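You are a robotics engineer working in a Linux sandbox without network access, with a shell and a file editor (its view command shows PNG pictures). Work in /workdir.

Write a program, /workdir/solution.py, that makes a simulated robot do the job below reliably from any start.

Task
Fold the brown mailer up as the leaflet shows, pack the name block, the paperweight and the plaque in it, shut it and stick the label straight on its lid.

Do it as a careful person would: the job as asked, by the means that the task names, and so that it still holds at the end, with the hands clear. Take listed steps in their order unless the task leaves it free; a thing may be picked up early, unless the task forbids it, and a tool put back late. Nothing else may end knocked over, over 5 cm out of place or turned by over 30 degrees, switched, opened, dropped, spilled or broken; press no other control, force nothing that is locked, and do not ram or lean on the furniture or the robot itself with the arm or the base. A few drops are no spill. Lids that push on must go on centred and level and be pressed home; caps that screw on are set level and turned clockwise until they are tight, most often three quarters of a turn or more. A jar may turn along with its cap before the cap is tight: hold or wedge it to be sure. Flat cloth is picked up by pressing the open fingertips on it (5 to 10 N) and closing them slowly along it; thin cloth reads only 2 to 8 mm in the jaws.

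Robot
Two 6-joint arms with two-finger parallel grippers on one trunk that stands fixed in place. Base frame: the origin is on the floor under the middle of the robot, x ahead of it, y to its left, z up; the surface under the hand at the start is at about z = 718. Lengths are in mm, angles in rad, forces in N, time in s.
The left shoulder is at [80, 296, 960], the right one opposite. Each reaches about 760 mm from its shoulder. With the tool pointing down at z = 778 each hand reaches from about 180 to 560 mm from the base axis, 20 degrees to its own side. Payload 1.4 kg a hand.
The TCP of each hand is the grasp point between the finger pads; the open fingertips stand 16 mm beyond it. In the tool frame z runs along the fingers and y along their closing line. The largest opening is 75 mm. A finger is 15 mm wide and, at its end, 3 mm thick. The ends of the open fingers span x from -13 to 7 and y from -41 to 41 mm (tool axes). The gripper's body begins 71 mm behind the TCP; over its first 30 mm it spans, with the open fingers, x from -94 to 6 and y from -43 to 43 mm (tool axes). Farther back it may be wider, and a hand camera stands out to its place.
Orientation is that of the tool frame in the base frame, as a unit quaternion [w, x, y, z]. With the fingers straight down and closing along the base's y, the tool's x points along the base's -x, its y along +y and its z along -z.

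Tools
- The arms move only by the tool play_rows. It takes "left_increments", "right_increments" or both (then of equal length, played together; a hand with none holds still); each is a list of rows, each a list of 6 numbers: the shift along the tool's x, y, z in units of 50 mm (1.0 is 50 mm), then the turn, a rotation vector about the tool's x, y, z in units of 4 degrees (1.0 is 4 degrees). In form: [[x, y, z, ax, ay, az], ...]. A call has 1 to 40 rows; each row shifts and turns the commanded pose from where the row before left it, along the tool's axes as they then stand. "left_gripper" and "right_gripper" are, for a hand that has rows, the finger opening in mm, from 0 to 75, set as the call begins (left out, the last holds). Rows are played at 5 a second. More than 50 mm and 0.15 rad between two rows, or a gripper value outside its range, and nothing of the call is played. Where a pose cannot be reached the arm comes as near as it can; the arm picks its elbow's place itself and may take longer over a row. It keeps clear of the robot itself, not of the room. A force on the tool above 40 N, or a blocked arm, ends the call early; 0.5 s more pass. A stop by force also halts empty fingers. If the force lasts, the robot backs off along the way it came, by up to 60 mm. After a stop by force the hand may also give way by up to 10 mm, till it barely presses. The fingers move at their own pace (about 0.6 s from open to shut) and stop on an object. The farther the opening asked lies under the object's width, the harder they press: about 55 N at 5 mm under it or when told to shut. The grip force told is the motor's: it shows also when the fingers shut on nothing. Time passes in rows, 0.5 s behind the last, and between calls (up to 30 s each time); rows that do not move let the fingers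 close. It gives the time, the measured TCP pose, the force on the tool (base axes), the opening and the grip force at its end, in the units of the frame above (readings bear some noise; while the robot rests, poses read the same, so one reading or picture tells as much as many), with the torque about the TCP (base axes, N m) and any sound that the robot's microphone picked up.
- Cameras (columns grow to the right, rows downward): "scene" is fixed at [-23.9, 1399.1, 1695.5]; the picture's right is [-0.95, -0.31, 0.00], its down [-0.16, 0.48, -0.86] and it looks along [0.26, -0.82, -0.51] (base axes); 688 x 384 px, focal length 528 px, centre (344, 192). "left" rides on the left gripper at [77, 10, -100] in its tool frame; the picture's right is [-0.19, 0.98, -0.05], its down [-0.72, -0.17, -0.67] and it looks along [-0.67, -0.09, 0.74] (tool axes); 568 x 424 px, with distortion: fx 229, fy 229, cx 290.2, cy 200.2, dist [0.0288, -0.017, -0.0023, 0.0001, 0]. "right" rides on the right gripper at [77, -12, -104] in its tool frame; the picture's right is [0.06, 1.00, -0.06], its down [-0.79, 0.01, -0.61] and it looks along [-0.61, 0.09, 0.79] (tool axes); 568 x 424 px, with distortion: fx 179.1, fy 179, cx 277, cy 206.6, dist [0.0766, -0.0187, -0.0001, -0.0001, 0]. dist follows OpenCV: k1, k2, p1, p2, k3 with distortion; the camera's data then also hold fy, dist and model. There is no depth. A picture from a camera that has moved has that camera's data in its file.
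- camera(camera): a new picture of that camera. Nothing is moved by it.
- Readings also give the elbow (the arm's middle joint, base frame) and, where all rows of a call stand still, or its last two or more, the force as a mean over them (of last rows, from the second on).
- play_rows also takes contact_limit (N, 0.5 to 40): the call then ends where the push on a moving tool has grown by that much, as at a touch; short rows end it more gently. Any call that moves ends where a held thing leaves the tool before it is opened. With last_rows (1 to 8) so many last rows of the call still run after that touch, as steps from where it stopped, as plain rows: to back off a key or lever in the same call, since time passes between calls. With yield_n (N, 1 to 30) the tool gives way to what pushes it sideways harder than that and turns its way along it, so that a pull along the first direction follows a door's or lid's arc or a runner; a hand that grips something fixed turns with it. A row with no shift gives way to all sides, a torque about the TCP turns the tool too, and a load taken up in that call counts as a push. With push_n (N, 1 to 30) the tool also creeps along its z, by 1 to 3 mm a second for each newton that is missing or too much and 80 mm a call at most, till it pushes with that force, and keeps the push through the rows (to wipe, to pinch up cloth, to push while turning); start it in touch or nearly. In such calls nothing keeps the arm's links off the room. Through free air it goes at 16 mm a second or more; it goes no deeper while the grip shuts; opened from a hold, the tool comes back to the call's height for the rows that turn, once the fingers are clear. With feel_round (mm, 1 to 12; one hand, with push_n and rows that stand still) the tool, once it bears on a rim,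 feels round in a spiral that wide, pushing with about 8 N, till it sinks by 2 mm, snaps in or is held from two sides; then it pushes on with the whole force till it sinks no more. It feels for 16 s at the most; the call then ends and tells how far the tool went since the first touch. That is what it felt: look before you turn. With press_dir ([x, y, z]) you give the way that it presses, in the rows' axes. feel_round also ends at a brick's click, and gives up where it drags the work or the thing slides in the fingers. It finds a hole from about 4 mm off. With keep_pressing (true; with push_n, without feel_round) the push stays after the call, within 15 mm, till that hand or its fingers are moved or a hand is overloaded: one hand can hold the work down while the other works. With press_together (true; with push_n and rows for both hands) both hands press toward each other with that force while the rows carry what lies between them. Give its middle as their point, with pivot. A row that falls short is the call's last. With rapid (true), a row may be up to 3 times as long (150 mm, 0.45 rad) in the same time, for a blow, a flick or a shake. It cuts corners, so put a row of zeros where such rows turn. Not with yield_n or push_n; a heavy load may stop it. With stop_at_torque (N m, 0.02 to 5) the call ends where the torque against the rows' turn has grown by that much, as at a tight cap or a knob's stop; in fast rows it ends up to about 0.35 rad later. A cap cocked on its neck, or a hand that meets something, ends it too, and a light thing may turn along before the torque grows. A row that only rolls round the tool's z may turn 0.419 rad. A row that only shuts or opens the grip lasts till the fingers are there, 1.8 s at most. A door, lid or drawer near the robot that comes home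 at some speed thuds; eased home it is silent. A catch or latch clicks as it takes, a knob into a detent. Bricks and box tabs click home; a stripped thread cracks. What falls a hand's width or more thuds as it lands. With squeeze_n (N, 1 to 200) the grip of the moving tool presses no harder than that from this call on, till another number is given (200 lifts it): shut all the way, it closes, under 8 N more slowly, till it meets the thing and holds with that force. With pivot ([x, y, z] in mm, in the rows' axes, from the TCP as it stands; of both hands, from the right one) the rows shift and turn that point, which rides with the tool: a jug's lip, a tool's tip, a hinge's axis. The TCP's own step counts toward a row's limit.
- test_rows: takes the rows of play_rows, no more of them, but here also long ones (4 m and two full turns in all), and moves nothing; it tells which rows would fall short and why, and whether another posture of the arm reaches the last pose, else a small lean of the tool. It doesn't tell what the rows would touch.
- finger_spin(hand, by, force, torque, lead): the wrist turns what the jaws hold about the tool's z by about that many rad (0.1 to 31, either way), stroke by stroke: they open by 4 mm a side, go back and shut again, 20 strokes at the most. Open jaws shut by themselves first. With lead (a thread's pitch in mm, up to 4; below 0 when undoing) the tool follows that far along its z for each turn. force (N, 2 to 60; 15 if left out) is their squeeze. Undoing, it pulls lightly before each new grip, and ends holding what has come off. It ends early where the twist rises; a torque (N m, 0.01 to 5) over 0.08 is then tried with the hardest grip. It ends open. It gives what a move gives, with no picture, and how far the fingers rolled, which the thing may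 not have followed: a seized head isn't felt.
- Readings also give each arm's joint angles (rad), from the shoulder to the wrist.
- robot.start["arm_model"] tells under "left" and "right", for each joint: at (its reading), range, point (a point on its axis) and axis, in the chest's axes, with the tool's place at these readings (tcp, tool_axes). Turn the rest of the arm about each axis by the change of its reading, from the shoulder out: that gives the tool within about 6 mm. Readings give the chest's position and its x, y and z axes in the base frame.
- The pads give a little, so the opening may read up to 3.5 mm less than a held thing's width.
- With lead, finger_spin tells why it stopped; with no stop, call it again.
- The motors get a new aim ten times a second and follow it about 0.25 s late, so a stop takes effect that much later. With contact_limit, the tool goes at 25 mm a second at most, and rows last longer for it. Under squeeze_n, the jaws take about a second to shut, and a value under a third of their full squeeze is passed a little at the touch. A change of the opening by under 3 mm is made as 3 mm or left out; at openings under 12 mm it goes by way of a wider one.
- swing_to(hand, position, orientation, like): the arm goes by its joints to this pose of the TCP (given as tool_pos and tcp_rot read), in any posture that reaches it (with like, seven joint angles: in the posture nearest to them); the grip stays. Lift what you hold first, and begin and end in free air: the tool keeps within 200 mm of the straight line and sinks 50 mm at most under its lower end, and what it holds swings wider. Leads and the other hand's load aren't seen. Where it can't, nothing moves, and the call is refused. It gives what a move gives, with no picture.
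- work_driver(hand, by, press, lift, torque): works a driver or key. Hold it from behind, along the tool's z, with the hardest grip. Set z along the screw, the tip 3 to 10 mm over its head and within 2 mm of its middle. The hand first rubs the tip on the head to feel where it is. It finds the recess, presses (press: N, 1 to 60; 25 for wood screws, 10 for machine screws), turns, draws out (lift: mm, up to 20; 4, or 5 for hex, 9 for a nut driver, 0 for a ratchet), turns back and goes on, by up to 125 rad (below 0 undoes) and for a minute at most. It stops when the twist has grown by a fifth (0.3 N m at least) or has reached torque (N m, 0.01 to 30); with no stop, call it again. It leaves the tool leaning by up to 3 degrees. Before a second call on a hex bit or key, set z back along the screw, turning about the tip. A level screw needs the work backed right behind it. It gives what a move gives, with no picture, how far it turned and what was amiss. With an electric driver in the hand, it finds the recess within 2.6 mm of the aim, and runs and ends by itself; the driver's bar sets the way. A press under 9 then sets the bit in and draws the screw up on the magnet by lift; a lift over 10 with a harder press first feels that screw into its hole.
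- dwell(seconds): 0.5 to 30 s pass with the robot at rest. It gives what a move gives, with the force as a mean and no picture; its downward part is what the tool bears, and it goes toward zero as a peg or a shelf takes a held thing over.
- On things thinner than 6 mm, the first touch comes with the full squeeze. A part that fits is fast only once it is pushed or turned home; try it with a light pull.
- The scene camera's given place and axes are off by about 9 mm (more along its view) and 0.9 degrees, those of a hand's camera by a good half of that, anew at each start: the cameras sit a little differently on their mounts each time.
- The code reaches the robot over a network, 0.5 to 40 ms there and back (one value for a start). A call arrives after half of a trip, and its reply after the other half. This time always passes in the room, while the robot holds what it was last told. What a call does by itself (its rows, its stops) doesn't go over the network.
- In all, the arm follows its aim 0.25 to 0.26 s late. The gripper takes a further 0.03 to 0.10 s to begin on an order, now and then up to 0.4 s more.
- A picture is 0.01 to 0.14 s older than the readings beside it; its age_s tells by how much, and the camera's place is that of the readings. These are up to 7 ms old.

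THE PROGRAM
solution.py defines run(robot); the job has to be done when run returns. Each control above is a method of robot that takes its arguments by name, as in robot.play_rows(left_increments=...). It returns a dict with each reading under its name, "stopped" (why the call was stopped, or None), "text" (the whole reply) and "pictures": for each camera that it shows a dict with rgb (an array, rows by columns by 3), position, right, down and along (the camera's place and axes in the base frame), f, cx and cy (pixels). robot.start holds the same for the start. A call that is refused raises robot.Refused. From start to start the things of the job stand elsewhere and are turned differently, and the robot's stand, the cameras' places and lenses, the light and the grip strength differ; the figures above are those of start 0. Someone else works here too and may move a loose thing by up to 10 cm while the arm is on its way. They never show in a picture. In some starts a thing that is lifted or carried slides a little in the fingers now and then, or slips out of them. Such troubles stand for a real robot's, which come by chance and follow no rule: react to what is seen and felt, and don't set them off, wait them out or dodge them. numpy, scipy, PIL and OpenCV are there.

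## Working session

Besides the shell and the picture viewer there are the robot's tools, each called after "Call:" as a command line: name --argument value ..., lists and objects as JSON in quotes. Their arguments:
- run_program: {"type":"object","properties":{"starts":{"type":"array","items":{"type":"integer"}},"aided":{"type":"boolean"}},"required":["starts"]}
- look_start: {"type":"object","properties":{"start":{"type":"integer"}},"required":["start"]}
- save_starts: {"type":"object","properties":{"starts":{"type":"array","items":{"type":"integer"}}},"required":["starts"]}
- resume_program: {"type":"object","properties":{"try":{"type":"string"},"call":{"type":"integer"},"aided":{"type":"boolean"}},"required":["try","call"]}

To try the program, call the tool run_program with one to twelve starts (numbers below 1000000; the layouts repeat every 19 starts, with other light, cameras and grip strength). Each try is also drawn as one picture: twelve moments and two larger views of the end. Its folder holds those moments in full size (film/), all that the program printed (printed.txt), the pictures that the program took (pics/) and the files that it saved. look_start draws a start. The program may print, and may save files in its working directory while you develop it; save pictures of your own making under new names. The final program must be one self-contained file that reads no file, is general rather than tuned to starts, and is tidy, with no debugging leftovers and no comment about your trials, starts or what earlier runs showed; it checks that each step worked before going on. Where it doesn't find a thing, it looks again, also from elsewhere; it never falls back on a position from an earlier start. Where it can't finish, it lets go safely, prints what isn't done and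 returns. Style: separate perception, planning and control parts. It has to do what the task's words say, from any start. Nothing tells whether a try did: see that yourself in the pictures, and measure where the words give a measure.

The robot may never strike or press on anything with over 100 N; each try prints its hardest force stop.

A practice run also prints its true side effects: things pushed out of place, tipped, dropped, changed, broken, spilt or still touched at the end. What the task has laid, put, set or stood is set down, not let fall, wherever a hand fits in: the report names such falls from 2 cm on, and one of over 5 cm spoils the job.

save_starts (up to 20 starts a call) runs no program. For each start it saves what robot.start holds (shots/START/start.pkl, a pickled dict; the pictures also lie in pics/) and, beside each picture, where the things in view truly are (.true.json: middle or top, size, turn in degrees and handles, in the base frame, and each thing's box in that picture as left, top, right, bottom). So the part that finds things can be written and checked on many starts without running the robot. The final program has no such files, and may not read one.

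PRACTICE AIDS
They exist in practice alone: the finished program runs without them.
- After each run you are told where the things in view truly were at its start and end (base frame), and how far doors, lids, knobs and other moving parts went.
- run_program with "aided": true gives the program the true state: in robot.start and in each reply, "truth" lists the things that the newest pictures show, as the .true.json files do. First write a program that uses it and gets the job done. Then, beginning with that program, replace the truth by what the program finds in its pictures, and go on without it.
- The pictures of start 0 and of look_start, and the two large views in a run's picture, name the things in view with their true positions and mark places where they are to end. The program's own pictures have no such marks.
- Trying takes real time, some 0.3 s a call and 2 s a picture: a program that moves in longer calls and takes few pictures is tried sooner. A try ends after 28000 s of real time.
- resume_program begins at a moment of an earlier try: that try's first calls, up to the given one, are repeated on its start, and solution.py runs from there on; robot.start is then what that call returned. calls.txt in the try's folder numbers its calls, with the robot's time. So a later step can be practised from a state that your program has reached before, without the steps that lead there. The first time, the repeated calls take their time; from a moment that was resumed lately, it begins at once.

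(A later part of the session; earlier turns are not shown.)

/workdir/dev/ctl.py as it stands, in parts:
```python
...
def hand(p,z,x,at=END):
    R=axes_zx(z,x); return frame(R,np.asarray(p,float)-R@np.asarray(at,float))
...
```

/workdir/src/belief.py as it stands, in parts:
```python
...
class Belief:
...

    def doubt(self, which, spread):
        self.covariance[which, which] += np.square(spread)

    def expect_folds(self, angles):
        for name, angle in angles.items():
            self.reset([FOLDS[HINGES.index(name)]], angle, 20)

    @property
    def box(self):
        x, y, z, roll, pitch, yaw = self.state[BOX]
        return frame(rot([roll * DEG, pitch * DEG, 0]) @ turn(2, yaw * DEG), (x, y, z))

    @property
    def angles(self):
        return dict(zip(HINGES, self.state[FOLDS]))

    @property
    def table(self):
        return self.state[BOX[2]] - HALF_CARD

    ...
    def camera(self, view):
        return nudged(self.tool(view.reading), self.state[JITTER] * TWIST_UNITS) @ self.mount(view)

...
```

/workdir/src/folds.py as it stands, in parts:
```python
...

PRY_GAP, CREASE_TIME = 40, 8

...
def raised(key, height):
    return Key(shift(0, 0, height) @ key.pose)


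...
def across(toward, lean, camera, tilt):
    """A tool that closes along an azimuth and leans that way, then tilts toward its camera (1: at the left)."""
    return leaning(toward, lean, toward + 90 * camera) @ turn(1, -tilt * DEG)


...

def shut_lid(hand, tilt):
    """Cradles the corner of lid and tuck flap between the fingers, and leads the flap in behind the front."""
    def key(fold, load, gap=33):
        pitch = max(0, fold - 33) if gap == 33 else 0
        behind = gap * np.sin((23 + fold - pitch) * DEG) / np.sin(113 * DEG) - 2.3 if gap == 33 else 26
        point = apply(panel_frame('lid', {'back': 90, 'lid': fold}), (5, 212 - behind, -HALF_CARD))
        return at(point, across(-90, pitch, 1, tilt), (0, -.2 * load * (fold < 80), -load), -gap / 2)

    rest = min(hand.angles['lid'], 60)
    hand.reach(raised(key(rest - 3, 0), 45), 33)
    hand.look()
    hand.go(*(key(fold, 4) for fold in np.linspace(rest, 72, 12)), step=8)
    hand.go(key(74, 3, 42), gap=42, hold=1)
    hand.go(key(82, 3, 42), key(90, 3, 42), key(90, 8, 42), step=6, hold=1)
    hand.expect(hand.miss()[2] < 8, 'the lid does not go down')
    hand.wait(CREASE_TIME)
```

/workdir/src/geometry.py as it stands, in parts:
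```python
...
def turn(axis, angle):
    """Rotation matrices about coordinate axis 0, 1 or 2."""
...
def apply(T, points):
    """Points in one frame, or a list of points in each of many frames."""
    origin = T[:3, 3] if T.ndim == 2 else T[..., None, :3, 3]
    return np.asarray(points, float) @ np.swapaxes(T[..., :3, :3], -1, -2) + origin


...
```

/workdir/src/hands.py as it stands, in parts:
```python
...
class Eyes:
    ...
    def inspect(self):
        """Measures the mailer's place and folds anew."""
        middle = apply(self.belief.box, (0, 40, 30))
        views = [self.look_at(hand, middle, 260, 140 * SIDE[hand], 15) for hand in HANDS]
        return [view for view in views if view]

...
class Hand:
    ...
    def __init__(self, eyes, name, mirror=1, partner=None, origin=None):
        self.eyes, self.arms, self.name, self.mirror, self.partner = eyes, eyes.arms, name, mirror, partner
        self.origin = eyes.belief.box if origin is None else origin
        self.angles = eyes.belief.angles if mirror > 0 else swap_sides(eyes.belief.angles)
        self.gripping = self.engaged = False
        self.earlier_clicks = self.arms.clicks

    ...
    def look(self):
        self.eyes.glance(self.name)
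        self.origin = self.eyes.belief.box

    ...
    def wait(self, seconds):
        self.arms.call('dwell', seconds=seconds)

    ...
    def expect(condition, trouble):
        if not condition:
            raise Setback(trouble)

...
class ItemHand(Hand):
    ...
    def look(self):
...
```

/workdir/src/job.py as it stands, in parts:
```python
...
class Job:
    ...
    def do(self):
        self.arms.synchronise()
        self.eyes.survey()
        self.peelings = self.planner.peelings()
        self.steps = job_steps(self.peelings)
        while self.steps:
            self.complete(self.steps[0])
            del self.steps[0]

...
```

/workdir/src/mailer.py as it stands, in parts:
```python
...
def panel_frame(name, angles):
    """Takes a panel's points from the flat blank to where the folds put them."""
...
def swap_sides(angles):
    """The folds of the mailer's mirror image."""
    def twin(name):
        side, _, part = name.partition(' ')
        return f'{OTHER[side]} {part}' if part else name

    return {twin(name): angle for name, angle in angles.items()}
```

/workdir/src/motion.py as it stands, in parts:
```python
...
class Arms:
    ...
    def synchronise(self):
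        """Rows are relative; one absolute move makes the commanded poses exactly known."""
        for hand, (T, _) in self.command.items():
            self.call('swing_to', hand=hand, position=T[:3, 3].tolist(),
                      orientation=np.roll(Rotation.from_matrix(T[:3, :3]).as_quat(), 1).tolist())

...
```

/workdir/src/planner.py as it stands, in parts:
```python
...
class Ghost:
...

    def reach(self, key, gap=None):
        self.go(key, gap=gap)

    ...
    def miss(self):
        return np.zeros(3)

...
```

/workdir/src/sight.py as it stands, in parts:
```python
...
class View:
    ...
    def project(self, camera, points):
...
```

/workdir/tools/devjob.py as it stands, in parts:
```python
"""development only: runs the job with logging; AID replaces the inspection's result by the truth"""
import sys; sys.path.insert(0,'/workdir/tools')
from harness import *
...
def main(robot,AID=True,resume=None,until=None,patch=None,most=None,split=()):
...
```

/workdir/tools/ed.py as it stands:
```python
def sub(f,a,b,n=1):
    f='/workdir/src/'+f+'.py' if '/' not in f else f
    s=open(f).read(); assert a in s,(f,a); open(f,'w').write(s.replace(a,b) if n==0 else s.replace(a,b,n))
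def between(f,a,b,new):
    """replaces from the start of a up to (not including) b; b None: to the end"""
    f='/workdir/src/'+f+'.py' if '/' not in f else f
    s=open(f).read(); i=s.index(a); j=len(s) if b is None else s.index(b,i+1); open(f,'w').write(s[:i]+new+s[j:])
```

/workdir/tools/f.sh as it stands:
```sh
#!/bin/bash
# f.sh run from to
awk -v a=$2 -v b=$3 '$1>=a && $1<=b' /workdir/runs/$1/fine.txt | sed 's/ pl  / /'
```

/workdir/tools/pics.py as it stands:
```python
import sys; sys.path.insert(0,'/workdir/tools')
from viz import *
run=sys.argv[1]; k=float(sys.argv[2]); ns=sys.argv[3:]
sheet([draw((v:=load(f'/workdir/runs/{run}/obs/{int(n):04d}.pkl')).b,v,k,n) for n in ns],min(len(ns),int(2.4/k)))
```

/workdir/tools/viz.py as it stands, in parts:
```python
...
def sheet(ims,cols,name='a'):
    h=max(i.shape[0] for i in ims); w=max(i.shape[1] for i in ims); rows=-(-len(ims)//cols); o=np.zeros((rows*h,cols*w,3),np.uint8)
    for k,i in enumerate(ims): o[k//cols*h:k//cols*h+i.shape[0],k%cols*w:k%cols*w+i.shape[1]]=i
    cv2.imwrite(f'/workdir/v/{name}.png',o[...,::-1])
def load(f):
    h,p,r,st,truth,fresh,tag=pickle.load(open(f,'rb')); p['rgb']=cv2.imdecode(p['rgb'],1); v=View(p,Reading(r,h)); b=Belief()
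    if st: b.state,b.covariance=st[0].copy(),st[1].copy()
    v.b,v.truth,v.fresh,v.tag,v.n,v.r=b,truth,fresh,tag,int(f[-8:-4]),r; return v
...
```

```bash
cd /workdir && grep -n -A22 "def shut" dev/acts.py | cut -c1-260; python tools/pics.py 101_start43 1 768 806
```

```text
169:def shut(c,h):
170-    M=sync(c); k=-SIDE[h]; R=ori(0,40,0,k); o=other(h)
171-    def K(f,off=4,load=0,s=82):
172-        F=panel_frames(np.eye(4),{'back':90,'lid':f})['lid']
173-        return M@at(apply(F,[k*30,108.5+s,-off]),R),load*(M@F)[:3,2]
174-    transit(c,h,K(-12,12),0)
175-    c.go(**{h:[K(f,load=2.5) for f in range(-10,31,10)]}); c.say('l30',h)
176-    c.go(**{h:K(45,load=2.5)}); c.say('l45',h)
177-    T=c.goal[o][0]; c.go(**{o:T}); c.go(**G(o,20),hold=3); c.go(**{o:T@frame(p=[0,0,-110])}); M=sync(c); c.say('free',h); c.mark('half')
178-    for f in (55,65,75,85,90): c.go(**{h:K(f,2,3)},hold=1); c.say('l%d'%f,h)
179-    c.go(**{h:K(90,2,8)},hold=1); c.say('press',h); c.shot(o); c.mark('down'); c.call('dwell',seconds=8)
180-    for f in (90,80,60,30): c.go(**{h:K(f,4)},hold=1); c.say('up%d'%f,h)
181-    c.shot(o)
182-def wing(c,h,hold=8):
183-    M=sync(c); ang=c.e.angles(); k=-SIDE[h]; name='wing'+'RL'[k<0]
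184-    R=ori(0,50,0,k); s=-np.sign(R[1,1])
185-    def K(f,r=30,off=3,load=0,lid=None):
186-        if lid is None: lid=np.interp(f,[0,15,75,125],[ang['lid'],ang['lid']+10,ang['lid']+10,ang['lid']])
187-        F=panel_frames(np.eye(4),{'back':90,'lid':lid,name:f})[name]
188-        return M@at(apply(F,[k*(77+r),108.5+32,-off]),R,[1,s*19,16]),load*(M@F)[:3,2]
189-    transit(c,h,K(0,30,16),36)
190-    for fs in ([0,15,30,45],[60,75,90],[105,120,130]):
191-        c.go(**{h:[K(f,r=np.interp(f,[45,110],[30,34]),load=min(4.5,f/6)) for f in fs]}); c.say('f%d'%fs[-1],h)
--
214:def shut(c,h):
215-    M=sync(c); k=-SIDE[h]; o=other(h); l0=c.e.angles()['lid']; g=36
216-    def K(f,off=0,load=0,g=g):
217-        F=panel_frames(np.eye(4),{'back':90,'lid':f})['lid']; R=rot([np.interp(f,[0,60],[0,15])*DEG,0,0])@ori(0,20,0,k); s=np.sign(R[1,1])
218-        return M@up(at(apply(F,[k*8,212-20,-2]),R,[1,s*g/2,16]),off),M[:3,:3]@[0,-.35*load*(f<80),-load]
219-    transit(c,h,K(l0-3,40),g)
220-    for fs in ([l0,10],[20,30],[40,50],[60],[70]): c.go(**{h:[K(f,load=3) for f in fs]},step=12); c.say('l%d'%fs[-1],h)
221-    c.go(**{h:K(70,load=3,g=55)},**G(h,55),hold=1); c.say('open',h)
222-    for f in (80,90): c.go(**{h:K(f,0,3,55)},hold=1); c.say('l%d'%f,h)
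223-    c.go(**{h:K(90,0,8,55)},hold=1); c.say('press',h); c.shot(h); c.mark('down'); c.call('dwell',seconds=8)
224-    for z in (3,15,50): c.go(**{h:K(90,z,0,55)},hold=1); c.say('up%d'%z,h)
225-    c.shot(h)
226-def wing1(c,h):
227-    M=sync(c); ang=c.e.angles(); k=-SIDE[h]; name='wing'+'RL'[k<0]; b=50*DEG
228-    def K(f):
229-        F=panel_frames(M,{'back':90,'lid':ang['lid'],name:f})[name]
230-        return F@hand([k*(77+24),108.5+52,0],[-k*np.sin(b),-np.cos(b),0],[k,0,0])
231-    B=frame(p=[0,0,-55])
232-    transit(c,h,K(0)@B,30); c.go(**{h:K(0)}); c.go(**G(h,0),hold=4,squeeze_n=35)
233-    c.go(**{h:[K(f) for f in range(0,101,10)]},hold=1); c.say('w100',h); c.call('dwell',seconds=5)
234-    c.go(**{h:[K(f) for f in range(90,54,-7)]}); c.go(**G(h,30),hold=2); c.go(**{h:K(55)@B}); c.say('off',h)
235-def wing2(c,h,hold=8):
236-    M=sync(c); ang=c.e.angles(); k=-SIDE[h]; name='wing'+'RL'[k<0]
--
249:def shut(c,h):
250-    M=sync(c); k=-SIDE[h]; o=other(h); l0=c.e.angles()['lid']; g=33; t=113
251-    def K(f,off=0,load=0,g=g,pitch=None,a=None):
252-        F=panel_frames(np.eye(4),{'back':90,'lid':f})['lid']
253-        if pitch is None: pitch=max(0,f-33)
254-        if a is None: a=g*np.sin((t-(90-f+pitch))*DEG)/np.sin(t*DEG)-2.3
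255-        R=rot([pitch*DEG,0,0])@ori(0,15,0,k); s=np.sign(R[1,1])
256-        return M@up(at(apply(F,[k*5,212-a,-1.5]),R,[1,s*g/2,16]),off),M[:3,:3]@[0,-.2*load*(f<80),-load]
257-    transit(c,h,K(l0-3,45),g)
258-    for fs in ([l0,10],[20,30],[40,50],[60],[66],[72]): c.go(**{h:[K(f,load=4) for f in fs]},step=12); c.say('l%d'%fs[-1],h)
259-    c.mark('in')
260-    L=lambda f,z=0,F=3:K(f,z,F,42,0,26)
261-    c.go(**{h:L(74)},**G(h,42),hold=1); c.say('open',h)
262-    for f in (82,90): c.go(**{h:L(f)},hold=1); c.say('l%d'%f,h)
263-    c.go(**{h:L(90,0,8)},hold=1); c.say('press',h); c.shot(h); c.mark('down'); c.call('dwell',seconds=8)
264-    for z in (3,15,50): c.go(**{h:L(90,z,0)},hold=1); c.say('up%d'%z,h)
265-    c.shot(h)
```

View /workdir/v/a.png

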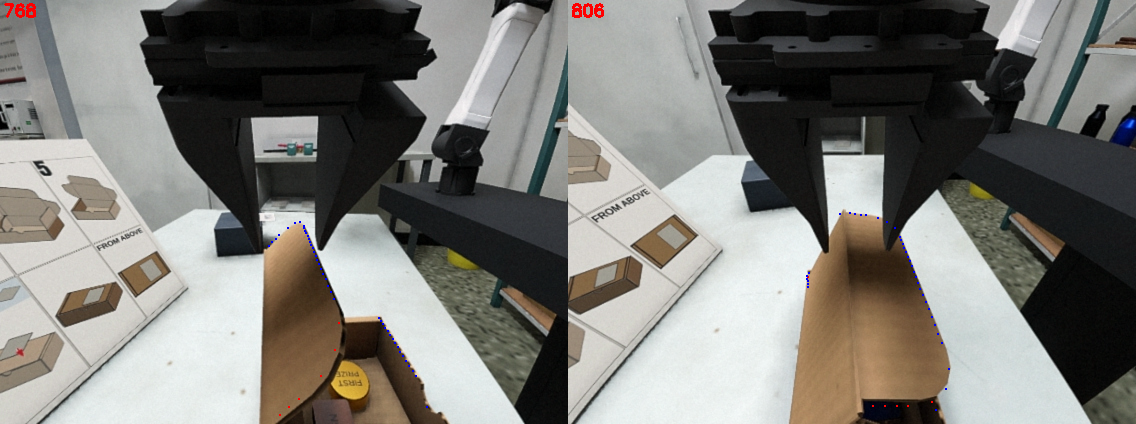

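```bash
cd /workdir && cat > /tmp/e.py <<'E'
import sys; sys.path.insert(0,'/workdir/tools')
from ed import *
between('folds',"def shut_lid(",None,'''def shut_lid(hand, tilt):
    """Presses the tuck flap down, pinches it against the lid, and so leads it in behind the front wall."""
    def on_flap(lid, tuck, gap, along=0, down=0):
        point = apply(panel_frame('tuck', {'back': 90, 'lid': lid, 'tuck': tuck}), (5, 212 + FLAP, -HALF_CARD))
        return at(point, across(-90, max(0, lid - 30), 1, tilt), -along * turn(0, lid * DEG) @ Z - down * Z,
                  gap / 2)

    def on_lid(lid, down):
        point = apply(panel_frame('lid', {'back': 90, 'lid': lid}), (5, 184, -HALF_CARD))
        return at(point, across(-90, 0, 1, tilt), -down * Z, -22)

    lid, tuck = hand.angles['back'] + hand.angles['lid'] - 90, hand.angles['tuck']
    hand.reach(raised(on_flap(lid, tuck, 52), 30), 52)
    hand.look()
    lid, tuck = hand.angles['back'] + hand.angles['lid'] - 90, hand.angles['tuck']
    hand.go(raised(on_flap(lid, tuck, 52), 20), on_flap(lid, tuck, 52), on_flap(lid + 4, 90, 52, 6),
            on_flap(15, 108, 52, 7), on_flap(28, 117, 52, 7), step=6)
    hand.go(on_flap(30, 118, 35, 4), gap=35, hold=3, squeeze_n=200)
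    hand.go(*(on_flap(fold, 118, 35, 0, 2.5) for fold in np.linspace(35, 71, 9)), step=8)
    hand.go(on_lid(75, 3), gap=44, hold=1)
    hand.go(on_lid(82, 3), on_lid(90, 3), on_lid(90, 8), step=6, hold=1)
    hand.expect(hand.miss()[2] < 8, 'the lid does not go down')
    hand.wait(CREASE_TIME)
''')
sub('folds',"PRY_GAP, CREASE_TIME = 40, 8","PRY_GAP, CREASE_TIME, FLAP = 40, 8, 32")
sub('hands',"        self.angles = eyes.belief.angles if mirror > 0 else swap_sides(eyes.belief.angles)\n","")
sub('hands',"    def reach(self, key, gap=None):",'''    @property
    def angles(self):
        return self.eyes.belief.angles if self.mirror > 0 else swap_sides(self.eyes.belief.angles)

    def reach(self, key, gap=None):''')
sub('hands',"        middle = apply(self.belief.box, (0, 40, 30))\n","        self.arms.synchronise()\n        middle = apply(self.belief.box, (0, 40, 30))\n")
sub('job',"                self.arms.synchronise()\n","")
E
python /tmp/e.py; cat > solution.py <<'E'
import sys; sys.path.insert(0,'/workdir/tools')
from devjob import *
def run(robot): main(robot,resume='101_start43/at764',most=1,split=('shut_lid',),patch=lambda job,*a:0)
E
```

```text
(no output)
```

Call:
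resume_program --try "101_start43" --call 764 --aided true

```text
start 43: the program ran to its end; ended at 1696 s after 72 calls; force stops 0; side effects: none; picture: runs/102_start43/film.png
truly, at the start (base frame, mm): brown mailer middle [424.0, 35.0, 727.0], turned -129.0 degrees; name block middle [550.0, 259.0, 735.0], turned -27.0 degrees; brown mailer inside top [427.0, 32.0, 729.0], turned -129.0 degrees; paperweight middle [452.0, 266.0, 734.0], turned 74.0 degrees; plaque middle [659.0, 201.0, 734.0], turned -131.0 degrees; label middle [504.0, -354.0, 801.0], turned -87.0 degrees; brown mailer left front ear middle [430.0, 169.0, 727.0], turned to -0.0 degrees (shut 90.0, open 0.0); brown mailer right front ear middle [294.0, 0.0, 727.0], turned to -0.0 degrees (shut 90.0, open 0.0); brown mailer right inner wall middle [313.0, -104.0, 727.0], turned to 0.0 degrees (shut 90.0, open 0.0); brown mailer right wall top middle [332.0, -80.0, 727.0], turned to 0.0 degrees (shut 90.0, open 0.0); brown mailer front wall middle [361.0, 85.0, 727.0], turned to 0.0 degrees (shut 90.0, open 0.0); brown mailer right outer wall middle [352.0, -56.0, 727.0], turned to -0.0 degrees (shut 90.0, open 0.0); brown mailer left outer wall middle [497.0, 125.0, 727.0], turned to -0.0 degrees (shut 90.0, open 0.0); brown mailer left wall top middle [516.0, 149.0, 727.0], turned to 0.0 degrees (shut 90.0, open 0.0); brown mailer left inner wall middle [535.0, 173.0, 727.0], turned to 0.0 degrees (shut 90.0, open 0.0); brown mailer right back ear middle [419.0, -100.0, 727.0], turned to 0.0 degrees (shut 90.0, open 0.0)
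truly, at the end (base frame, mm): brown mailer middle [404.0, 69.0, 727.0], turned -89.0 degrees; label middle [406.0, 51.0, 782.0], turned -89.0 degrees; brown mailer left wall top middle [402.0, 155.0, 782.0], turned to 91.7 degrees (shut 90.0, open 0.0); brown mailer left outer wall middle [402.0, 158.0, 755.0], turned to 89.5 degrees (shut 90.0, open 0.0); brown mailer left lid wing middle [403.0, 147.0, 760.0], turned to 88.9 degrees (shut 90.0, open 0.0); brown mailer left inner wall middle [403.0, 151.0, 755.0], turned to 87.6 degrees (shut 90.0, open 0.0); label feeder middle [547.0, -352.0, 763.0], turned -87.0 degrees; brown mailer lid middle [405.0, 69.0, 780.0], turned to 91.4 degrees (shut 90.0, open 0.0); brown mailer front wall middle [351.0, 68.0, 754.0], turned to 89.3 degrees (shut 90.0, open 0.0); brown mailer tuck flap middle [354.0, 68.0, 754.0], turned to 88.1 degrees (shut 90.0, open 0.0); brown mailer right wall top middle [406.0, -16.0, 783.0], turned to 82.8 degrees (shut 90.0, open 0.0); brown mailer back wall middle [457.0, 70.0, 755.0], turned to 91.1 degrees (shut 90.0, open 0.0)
truly, parts that move: brown mailer left front ear turns from 90 (shut) to 0 (open) degrees: -0 at the start, -0 to 89.5 on the way, 89.5 at the end; brown mailer right front ear turns from 90 (shut) to 0 (open) degrees: -0 at the start, -0 to 89.5 on the way, 89.5 at the end; brown mailer right inner wall turns from 90 (shut) to 0 (open) degrees: 0 at the start, 0 to 96.6 on the way, 96.4 at the end; brown mailer right wall top turns from 90 (shut) to 0 (open) degrees: 0 at the start, 0 to 82.9 on the way, 82.8 at the end; brown mailer front wall turns from 90 (shut) to 0 (open) degrees: 0 at the start, 0 to 90.2 on the way, 89.3 at the end; brown mailer right outer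 wall turns from 90 (shut) to 0 (open) degrees: -0 at the start, -0 to 89.5 on the way, 89.5 at the end; brown mailer left outer wall turns from 90 (shut) to 0 (open) degrees: -0 at the start, -0 to 89.5 on the way, 89.5 at the end; brown mailer left wall top turns from 90 (shut) to 0 (open) degrees: 0 at the start, 0 to 91.7 on the way, 91.7 at the end
```

```bash
cd /workdir && python tools/l.py 102; tools/f.sh 102_start43 766 790 | grep ' l\[' | cut -c1-110
```

```text
== 102_start43
S20@764 F764 l-1[30] > 774 stopped in row 3 (left hand): the held thing left the tool; the commanded pose is no =[405,70,-89] l91 t88
S21@795 label 795 l+1 press_label[] r0 + r+1 lay_label[0, 1, 42] r4.2 =[404,69,-89]
766 l[-61,-34,195] d[-1,-4,0] F[1,3,1] g52
767 l[-5,79,211] d[0,-3,1] F[1,2,0] g52
769 l[-4,83,200] d[1,0,1] F[2,4,1] g52
770 l[-4,83,181] d[1,0,1] F[2,3,2] g52 t61
771 l[-5,58,160] d[0,-8,-4] F[1,3,5] g52 l-1 t93
772 l[-6,21,136] d[-1,-4,-3] F[1,2,6] g52 l24 t111
773 l[-7,6,119] d[-2,3,-2] F[0,1,3] g52 l31 t114 x411
774 l[-6,4,118] d[-1,12,-1] F[-1,0,2] g33 l26 t127
777 l[-6,6,119] d[-1,12,0] F[-1,-2,2] g35
778 l[-6,-8,109] d[-1,6,0] F[0,4,2] g35 l36 t124 x408
779 l[-6,-15,99] d[-1,4,1] F[1,5,1] g35 l45 x406
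780 l[-6,-21,89] d[-1,3,2] F[0,3,3] g35 l53 yaw-89
781 l[-7,-27,76] d[-1,1,1] F[-2,-3,6] g35 l63 t122
782 l[-6,-29,68] d[-1,0,0] F[0,1,6] g35 l69
783 l[-5,-37,76] d[-1,6,0] F[-1,-1,2] g44 l72 t102
784 l[-5,-39,66] d[0,6,-1] F[1,2,3] g44 l81 t97
785 l[-5,-40,57] d[-1,6,0] F[0,3,3] g44 l89 t91
786 l[-6,-41,54] d[-1,6,-3] F[0,1,3] g44 l91 t89
788 l[-3,-44,56] d[1,2,0] F[-2,-2,0] g44
789 l[-20,-47,117] d[0,-1,-1] F[2,3,-2] g44
```

View /workdir/runs/102_start43/film.png

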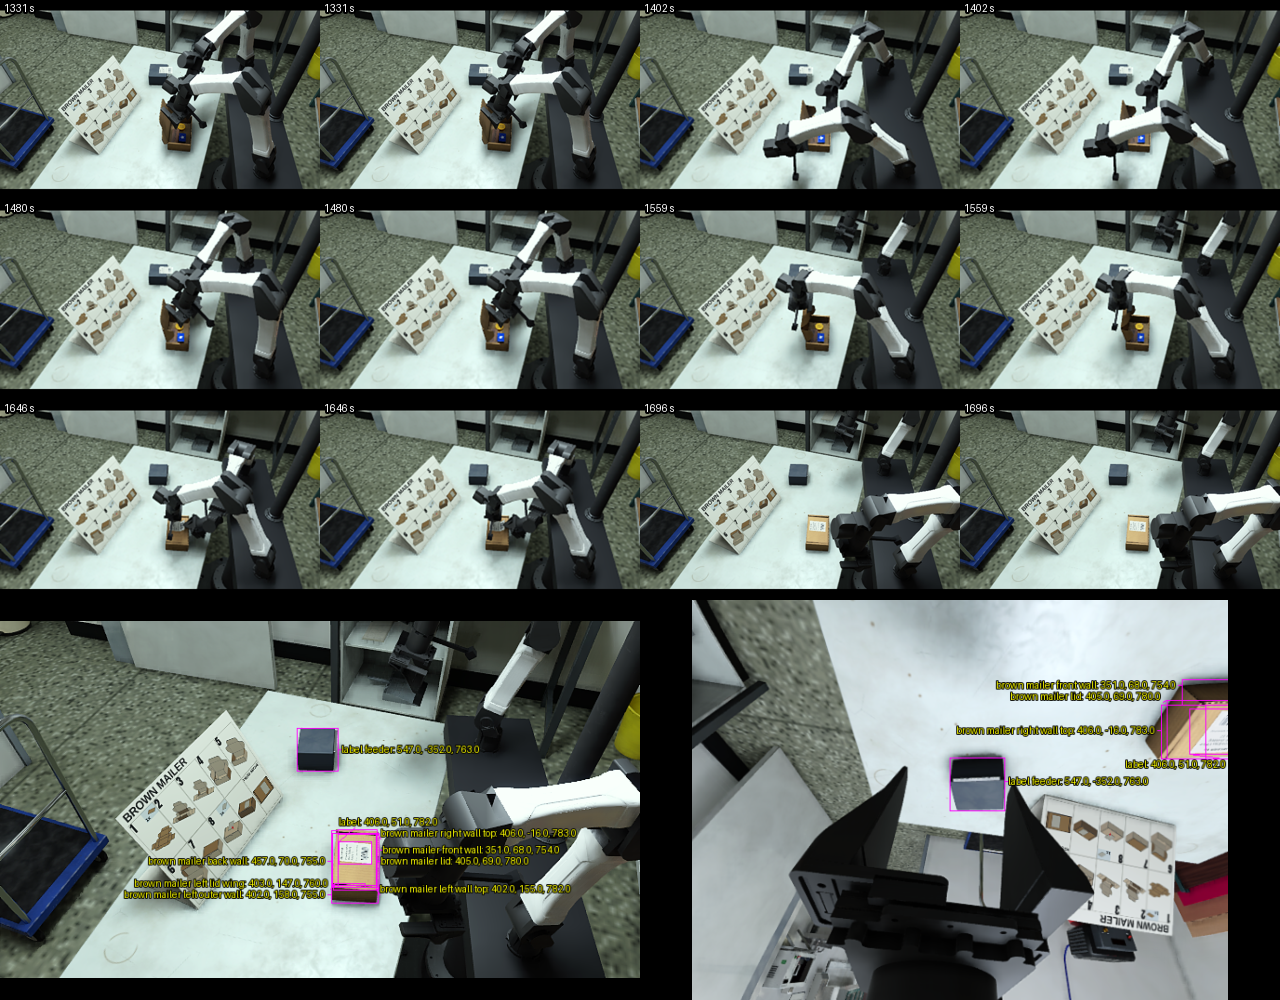

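```bash
cd /workdir && tools/f.sh 102_start43 795 840 | cut -c1-90; tail -2 runs/102_start43/log.txt
```

```text
796 l[-289,-135,280] d[0,-1,-2] F[0,3,2] g75
797 r[421,89,131] d[2,-2,-1] F[0,-5,-1] g75
799 r[421,87,130] d[2,-3,-2] F[0,1,0] g22
800 r[422,50,108] d[-5,12,2] F[1,1,-2] g22
801 r[428,39,107] d[1,0,0] F[1,1,-3] g22
803 r[427,63,75] d[1,-1,0] F[1,-2,3] g22
804 r[427,67,82] d[2,3,7] F[0,-3,4] g0
805 r[427,46,156] d[1,-1,-1] F[-1,-3,-1] g0
806 r[21,-9,124] d[1,-1,0] F[4,-1,0] g0
808 r[21,-26,65] d[1,2,4] F[0,0,4] g0
809 l[-291,-136,281] d[0,-2,-1] F[0,-1,0] g0
810 l[21,23,86] d[2,0,1] F[-2,-3,1] g0 x404
812 l[21,23,55] d[2,0,1] F[-3,-3,14] g0
813 l[21,23,56] d[2,0,0] F[-2,-3,7] g0
814 r[21,-23,67] d[2,1,0] F[-3,1,-2] g12
815 r[21,-63,82] d[2,-2,-2] F[-3,1,-2] g12
816 r[21,-63,82] d[2,-2,-2] F[-3,2,-1] g12
817 r[20,-83,138] d[1,0,-2] F[0,0,-2] g12
818 r[417,-146,281] d[0,-2,-2] F[0,2,2] g75
819 l[21,24,58] d[2,1,1] F[-1,-1,0] g0
820 l[4,21,117] d[0,-2,0] F[1,0,-1] g0
821 l[20,2,82] d[1,1,1] F[-1,0,1] g0
822 l[17,2,55] d[-2,1,-1] F[-2,-2,10] g0
823 l[17,2,55] d[-2,1,-2] F[1,0,8] g0
824 l[18,0,81] d[-1,-1,-1] F[-2,-1,-2] g0
825 l[19,-24,80] d[0,2,-2] F[2,4,0] g0
826 l[16,-26,54] d[-3,0,-3] F[0,2,10] g0
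827 l[16,-26,55] d[-3,0,-3] F[2,2,7] g0
828 l[17,-27,82] d[-2,-1,-1] F[0,1,-1] g0
829 sw 
830 sw 
831 l[-36,1,143] d[-1,0,0] F[-1,1,-1] g75
833 r[110,-26,167] d[-2,0,1] F[1,-2,1] g75
835 l[-292,-135,282] d[-1,-2,0] F[0,3,0] g75
836 r[418,-145,282] d[0,-1,0] F[0,1,-1] g75
= 834 t1686 [404,69,-89]
END 20 21 DONE [404,69,-89] f89 b91 l91 t88 rfe90 rbe90 rw93 ro90 rt83 ri96 lfe90 lbe90 lw89 lo90 lt92 li88 nam[-18,23,11,-1,0] pla[-21,-14,10,1,0] pap[47,-4,10,88,0] lab[18,2,55,0,3] n836 sim1696 real180
```

```bash
cd /workdir && export OMP_NUM_THREADS=1 && cat > tools/index.py <<'E'
import sys,pickle,glob,os
"""(file, hand, tag) of all saved observations from run 085 on"""
def index():
    f='/tmp/index.pkl'; D=pickle.load(open(f,'rb')) if os.path.exists(f) else {}
    for p in sorted(glob.glob('/workdir/runs/*/obs/*.pkl')):
        if int(p.split('/')[3][:3])>=85 and p not in D: x=pickle.load(open(p,'rb')); D[p]=x[0],x[-1]
    pickle.dump(D,open(f,'wb')); return [(p,*D[p]) for p in sorted(D) if os.path.exists(p)]
if __name__=='__main__':
    from collections import Counter
    print(Counter(t[8:] for p,h,t in index() if t.startswith('inspect')))
    for r in sys.argv[1:]: print(r,' '.join(f"{int(p[-8:-4])}{h[0]}:{''.join(w[0] for w in t.split()[1:])}" for p,h,t in index() if r in p and t.startswith('inspect')))
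E
python tools/index.py 087_start43 099_start43 101_start43 102_start43; df -h /workdir | tail -1; du -sh runs
```

```text
Counter({'fold the front wall': 98, 'fold the back wall': 96, 'pry the front wall up': 80, 'fold the right back ear': 48, 'fold the right front ear': 42, 'roll the right side in': 42, 'roll the left side in': 32, 'raise the right side': 30, 'fold the left front ear': 20, 'fold the left back ear': 16, 'shut the lid': 14, 'raise the left side': 12, 'pack the plaque': 10, 'crimp the right wing': 8, 'bend the left wing': 4, 'crimp the left wing': 4, 'bend the tuck flap': 4, 'pack the name block': 2, 'pack the paperweight': 2, 'bend the right wing': 2, 'stick the label on': 2})
087_start43 74l:ptfwu 76r:ptfwu 89l:ftbw 91r:ftbw 124l:ftbw 126r:ftbw 140l:ftfw 142r:ftfw 154l:ftfw 156r:ftfw 175l:ftfw 177r:ftfw 195l:ftrfe 197r:ftrfe 215l:ftrbe 217r:ftrbe 240l:ftlfe 242r:ftlfe 257l:ftlfe 259r:ftlfe 277l:ftlfe 279r:ftlfe 297l:ftlbe 299r:ftlbe 323l:rtrs 325r:rtrs 350l:rtrs 352r:rtrs 376l:rtls 378r:rtls 403l:rtls 405r:rtls 436l:rtrsi 438r:rtrsi 467l:rtrsi 469r:rtrsi 498l:rtrsi 500r:rtrsi
099_start43 491l:rtlsi 493r:rtlsi 539l:rtlsi 541r:rtlsi 574l:ptnb 576r:ptnb 608l:ptp 610r:ptp 633l:ptp 635r:ptp 648l:ptp 650r:ptp 664l:ptp 666r:ptp 677l:ptp 679r:ptp
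101_start43 685l:ctrw 687r:ctrw 711l:btlw 713r:btlw 736l:ctlw 738r:ctlw 762l:bttf 764r:bttf 781l:stl 783r:stl 800l:stl 802r:stl 819l:stl 821r:stl
102_start43 793l:stl 795r:stl 832l:stlo 834r:stlo
/dev/vda        252G  3.7G   78G   5% /
2.1G	runs
```

```bash
cd /workdir && export OMP_NUM_THREADS=1 && cat > tools/insp.py <<'E'
import sys; sys.path.insert(0,'/workdir/tools')
from viz import *
def crop(v,k=1.,w=150,h=115,im=None):
    c=v.project(v.b.camera(v),apply(v.b.box,(0,20,45))).astype(int); im=v.rgb.astype(np.uint8) if im is None else im; c=np.clip(c,0,[567,423])
    im=np.pad(im,((200,200),(200,200),(0,0)))[c[1]+200-h:c[1]+200+h,c[0]+200-w:c[0]+200+w]
    im=np.ascontiguousarray(cv2.resize(im,None,fx=k,fy=k,interpolation=cv2.INTER_CUBIC)[::-1,::-1]); cv2.putText(im,str(v.n),(3,16),0,.55,(255,0,0),2); return im
if __name__=='__main__':
    sheet([crop(load(f"/workdir/runs/{a.split(':')[0]}/obs/{int(a.split(':')[1]):04d}.pkl")) for a in sys.argv[1:]],4)
E
python tools/insp.py 087_start43:{74,76,124,126,195,197,297,299,403,405,467,469} 099_start43:{539,541} 101_start43:{736,738,762,764} 102_start43:{793,795}
```

```text
(no output)
```

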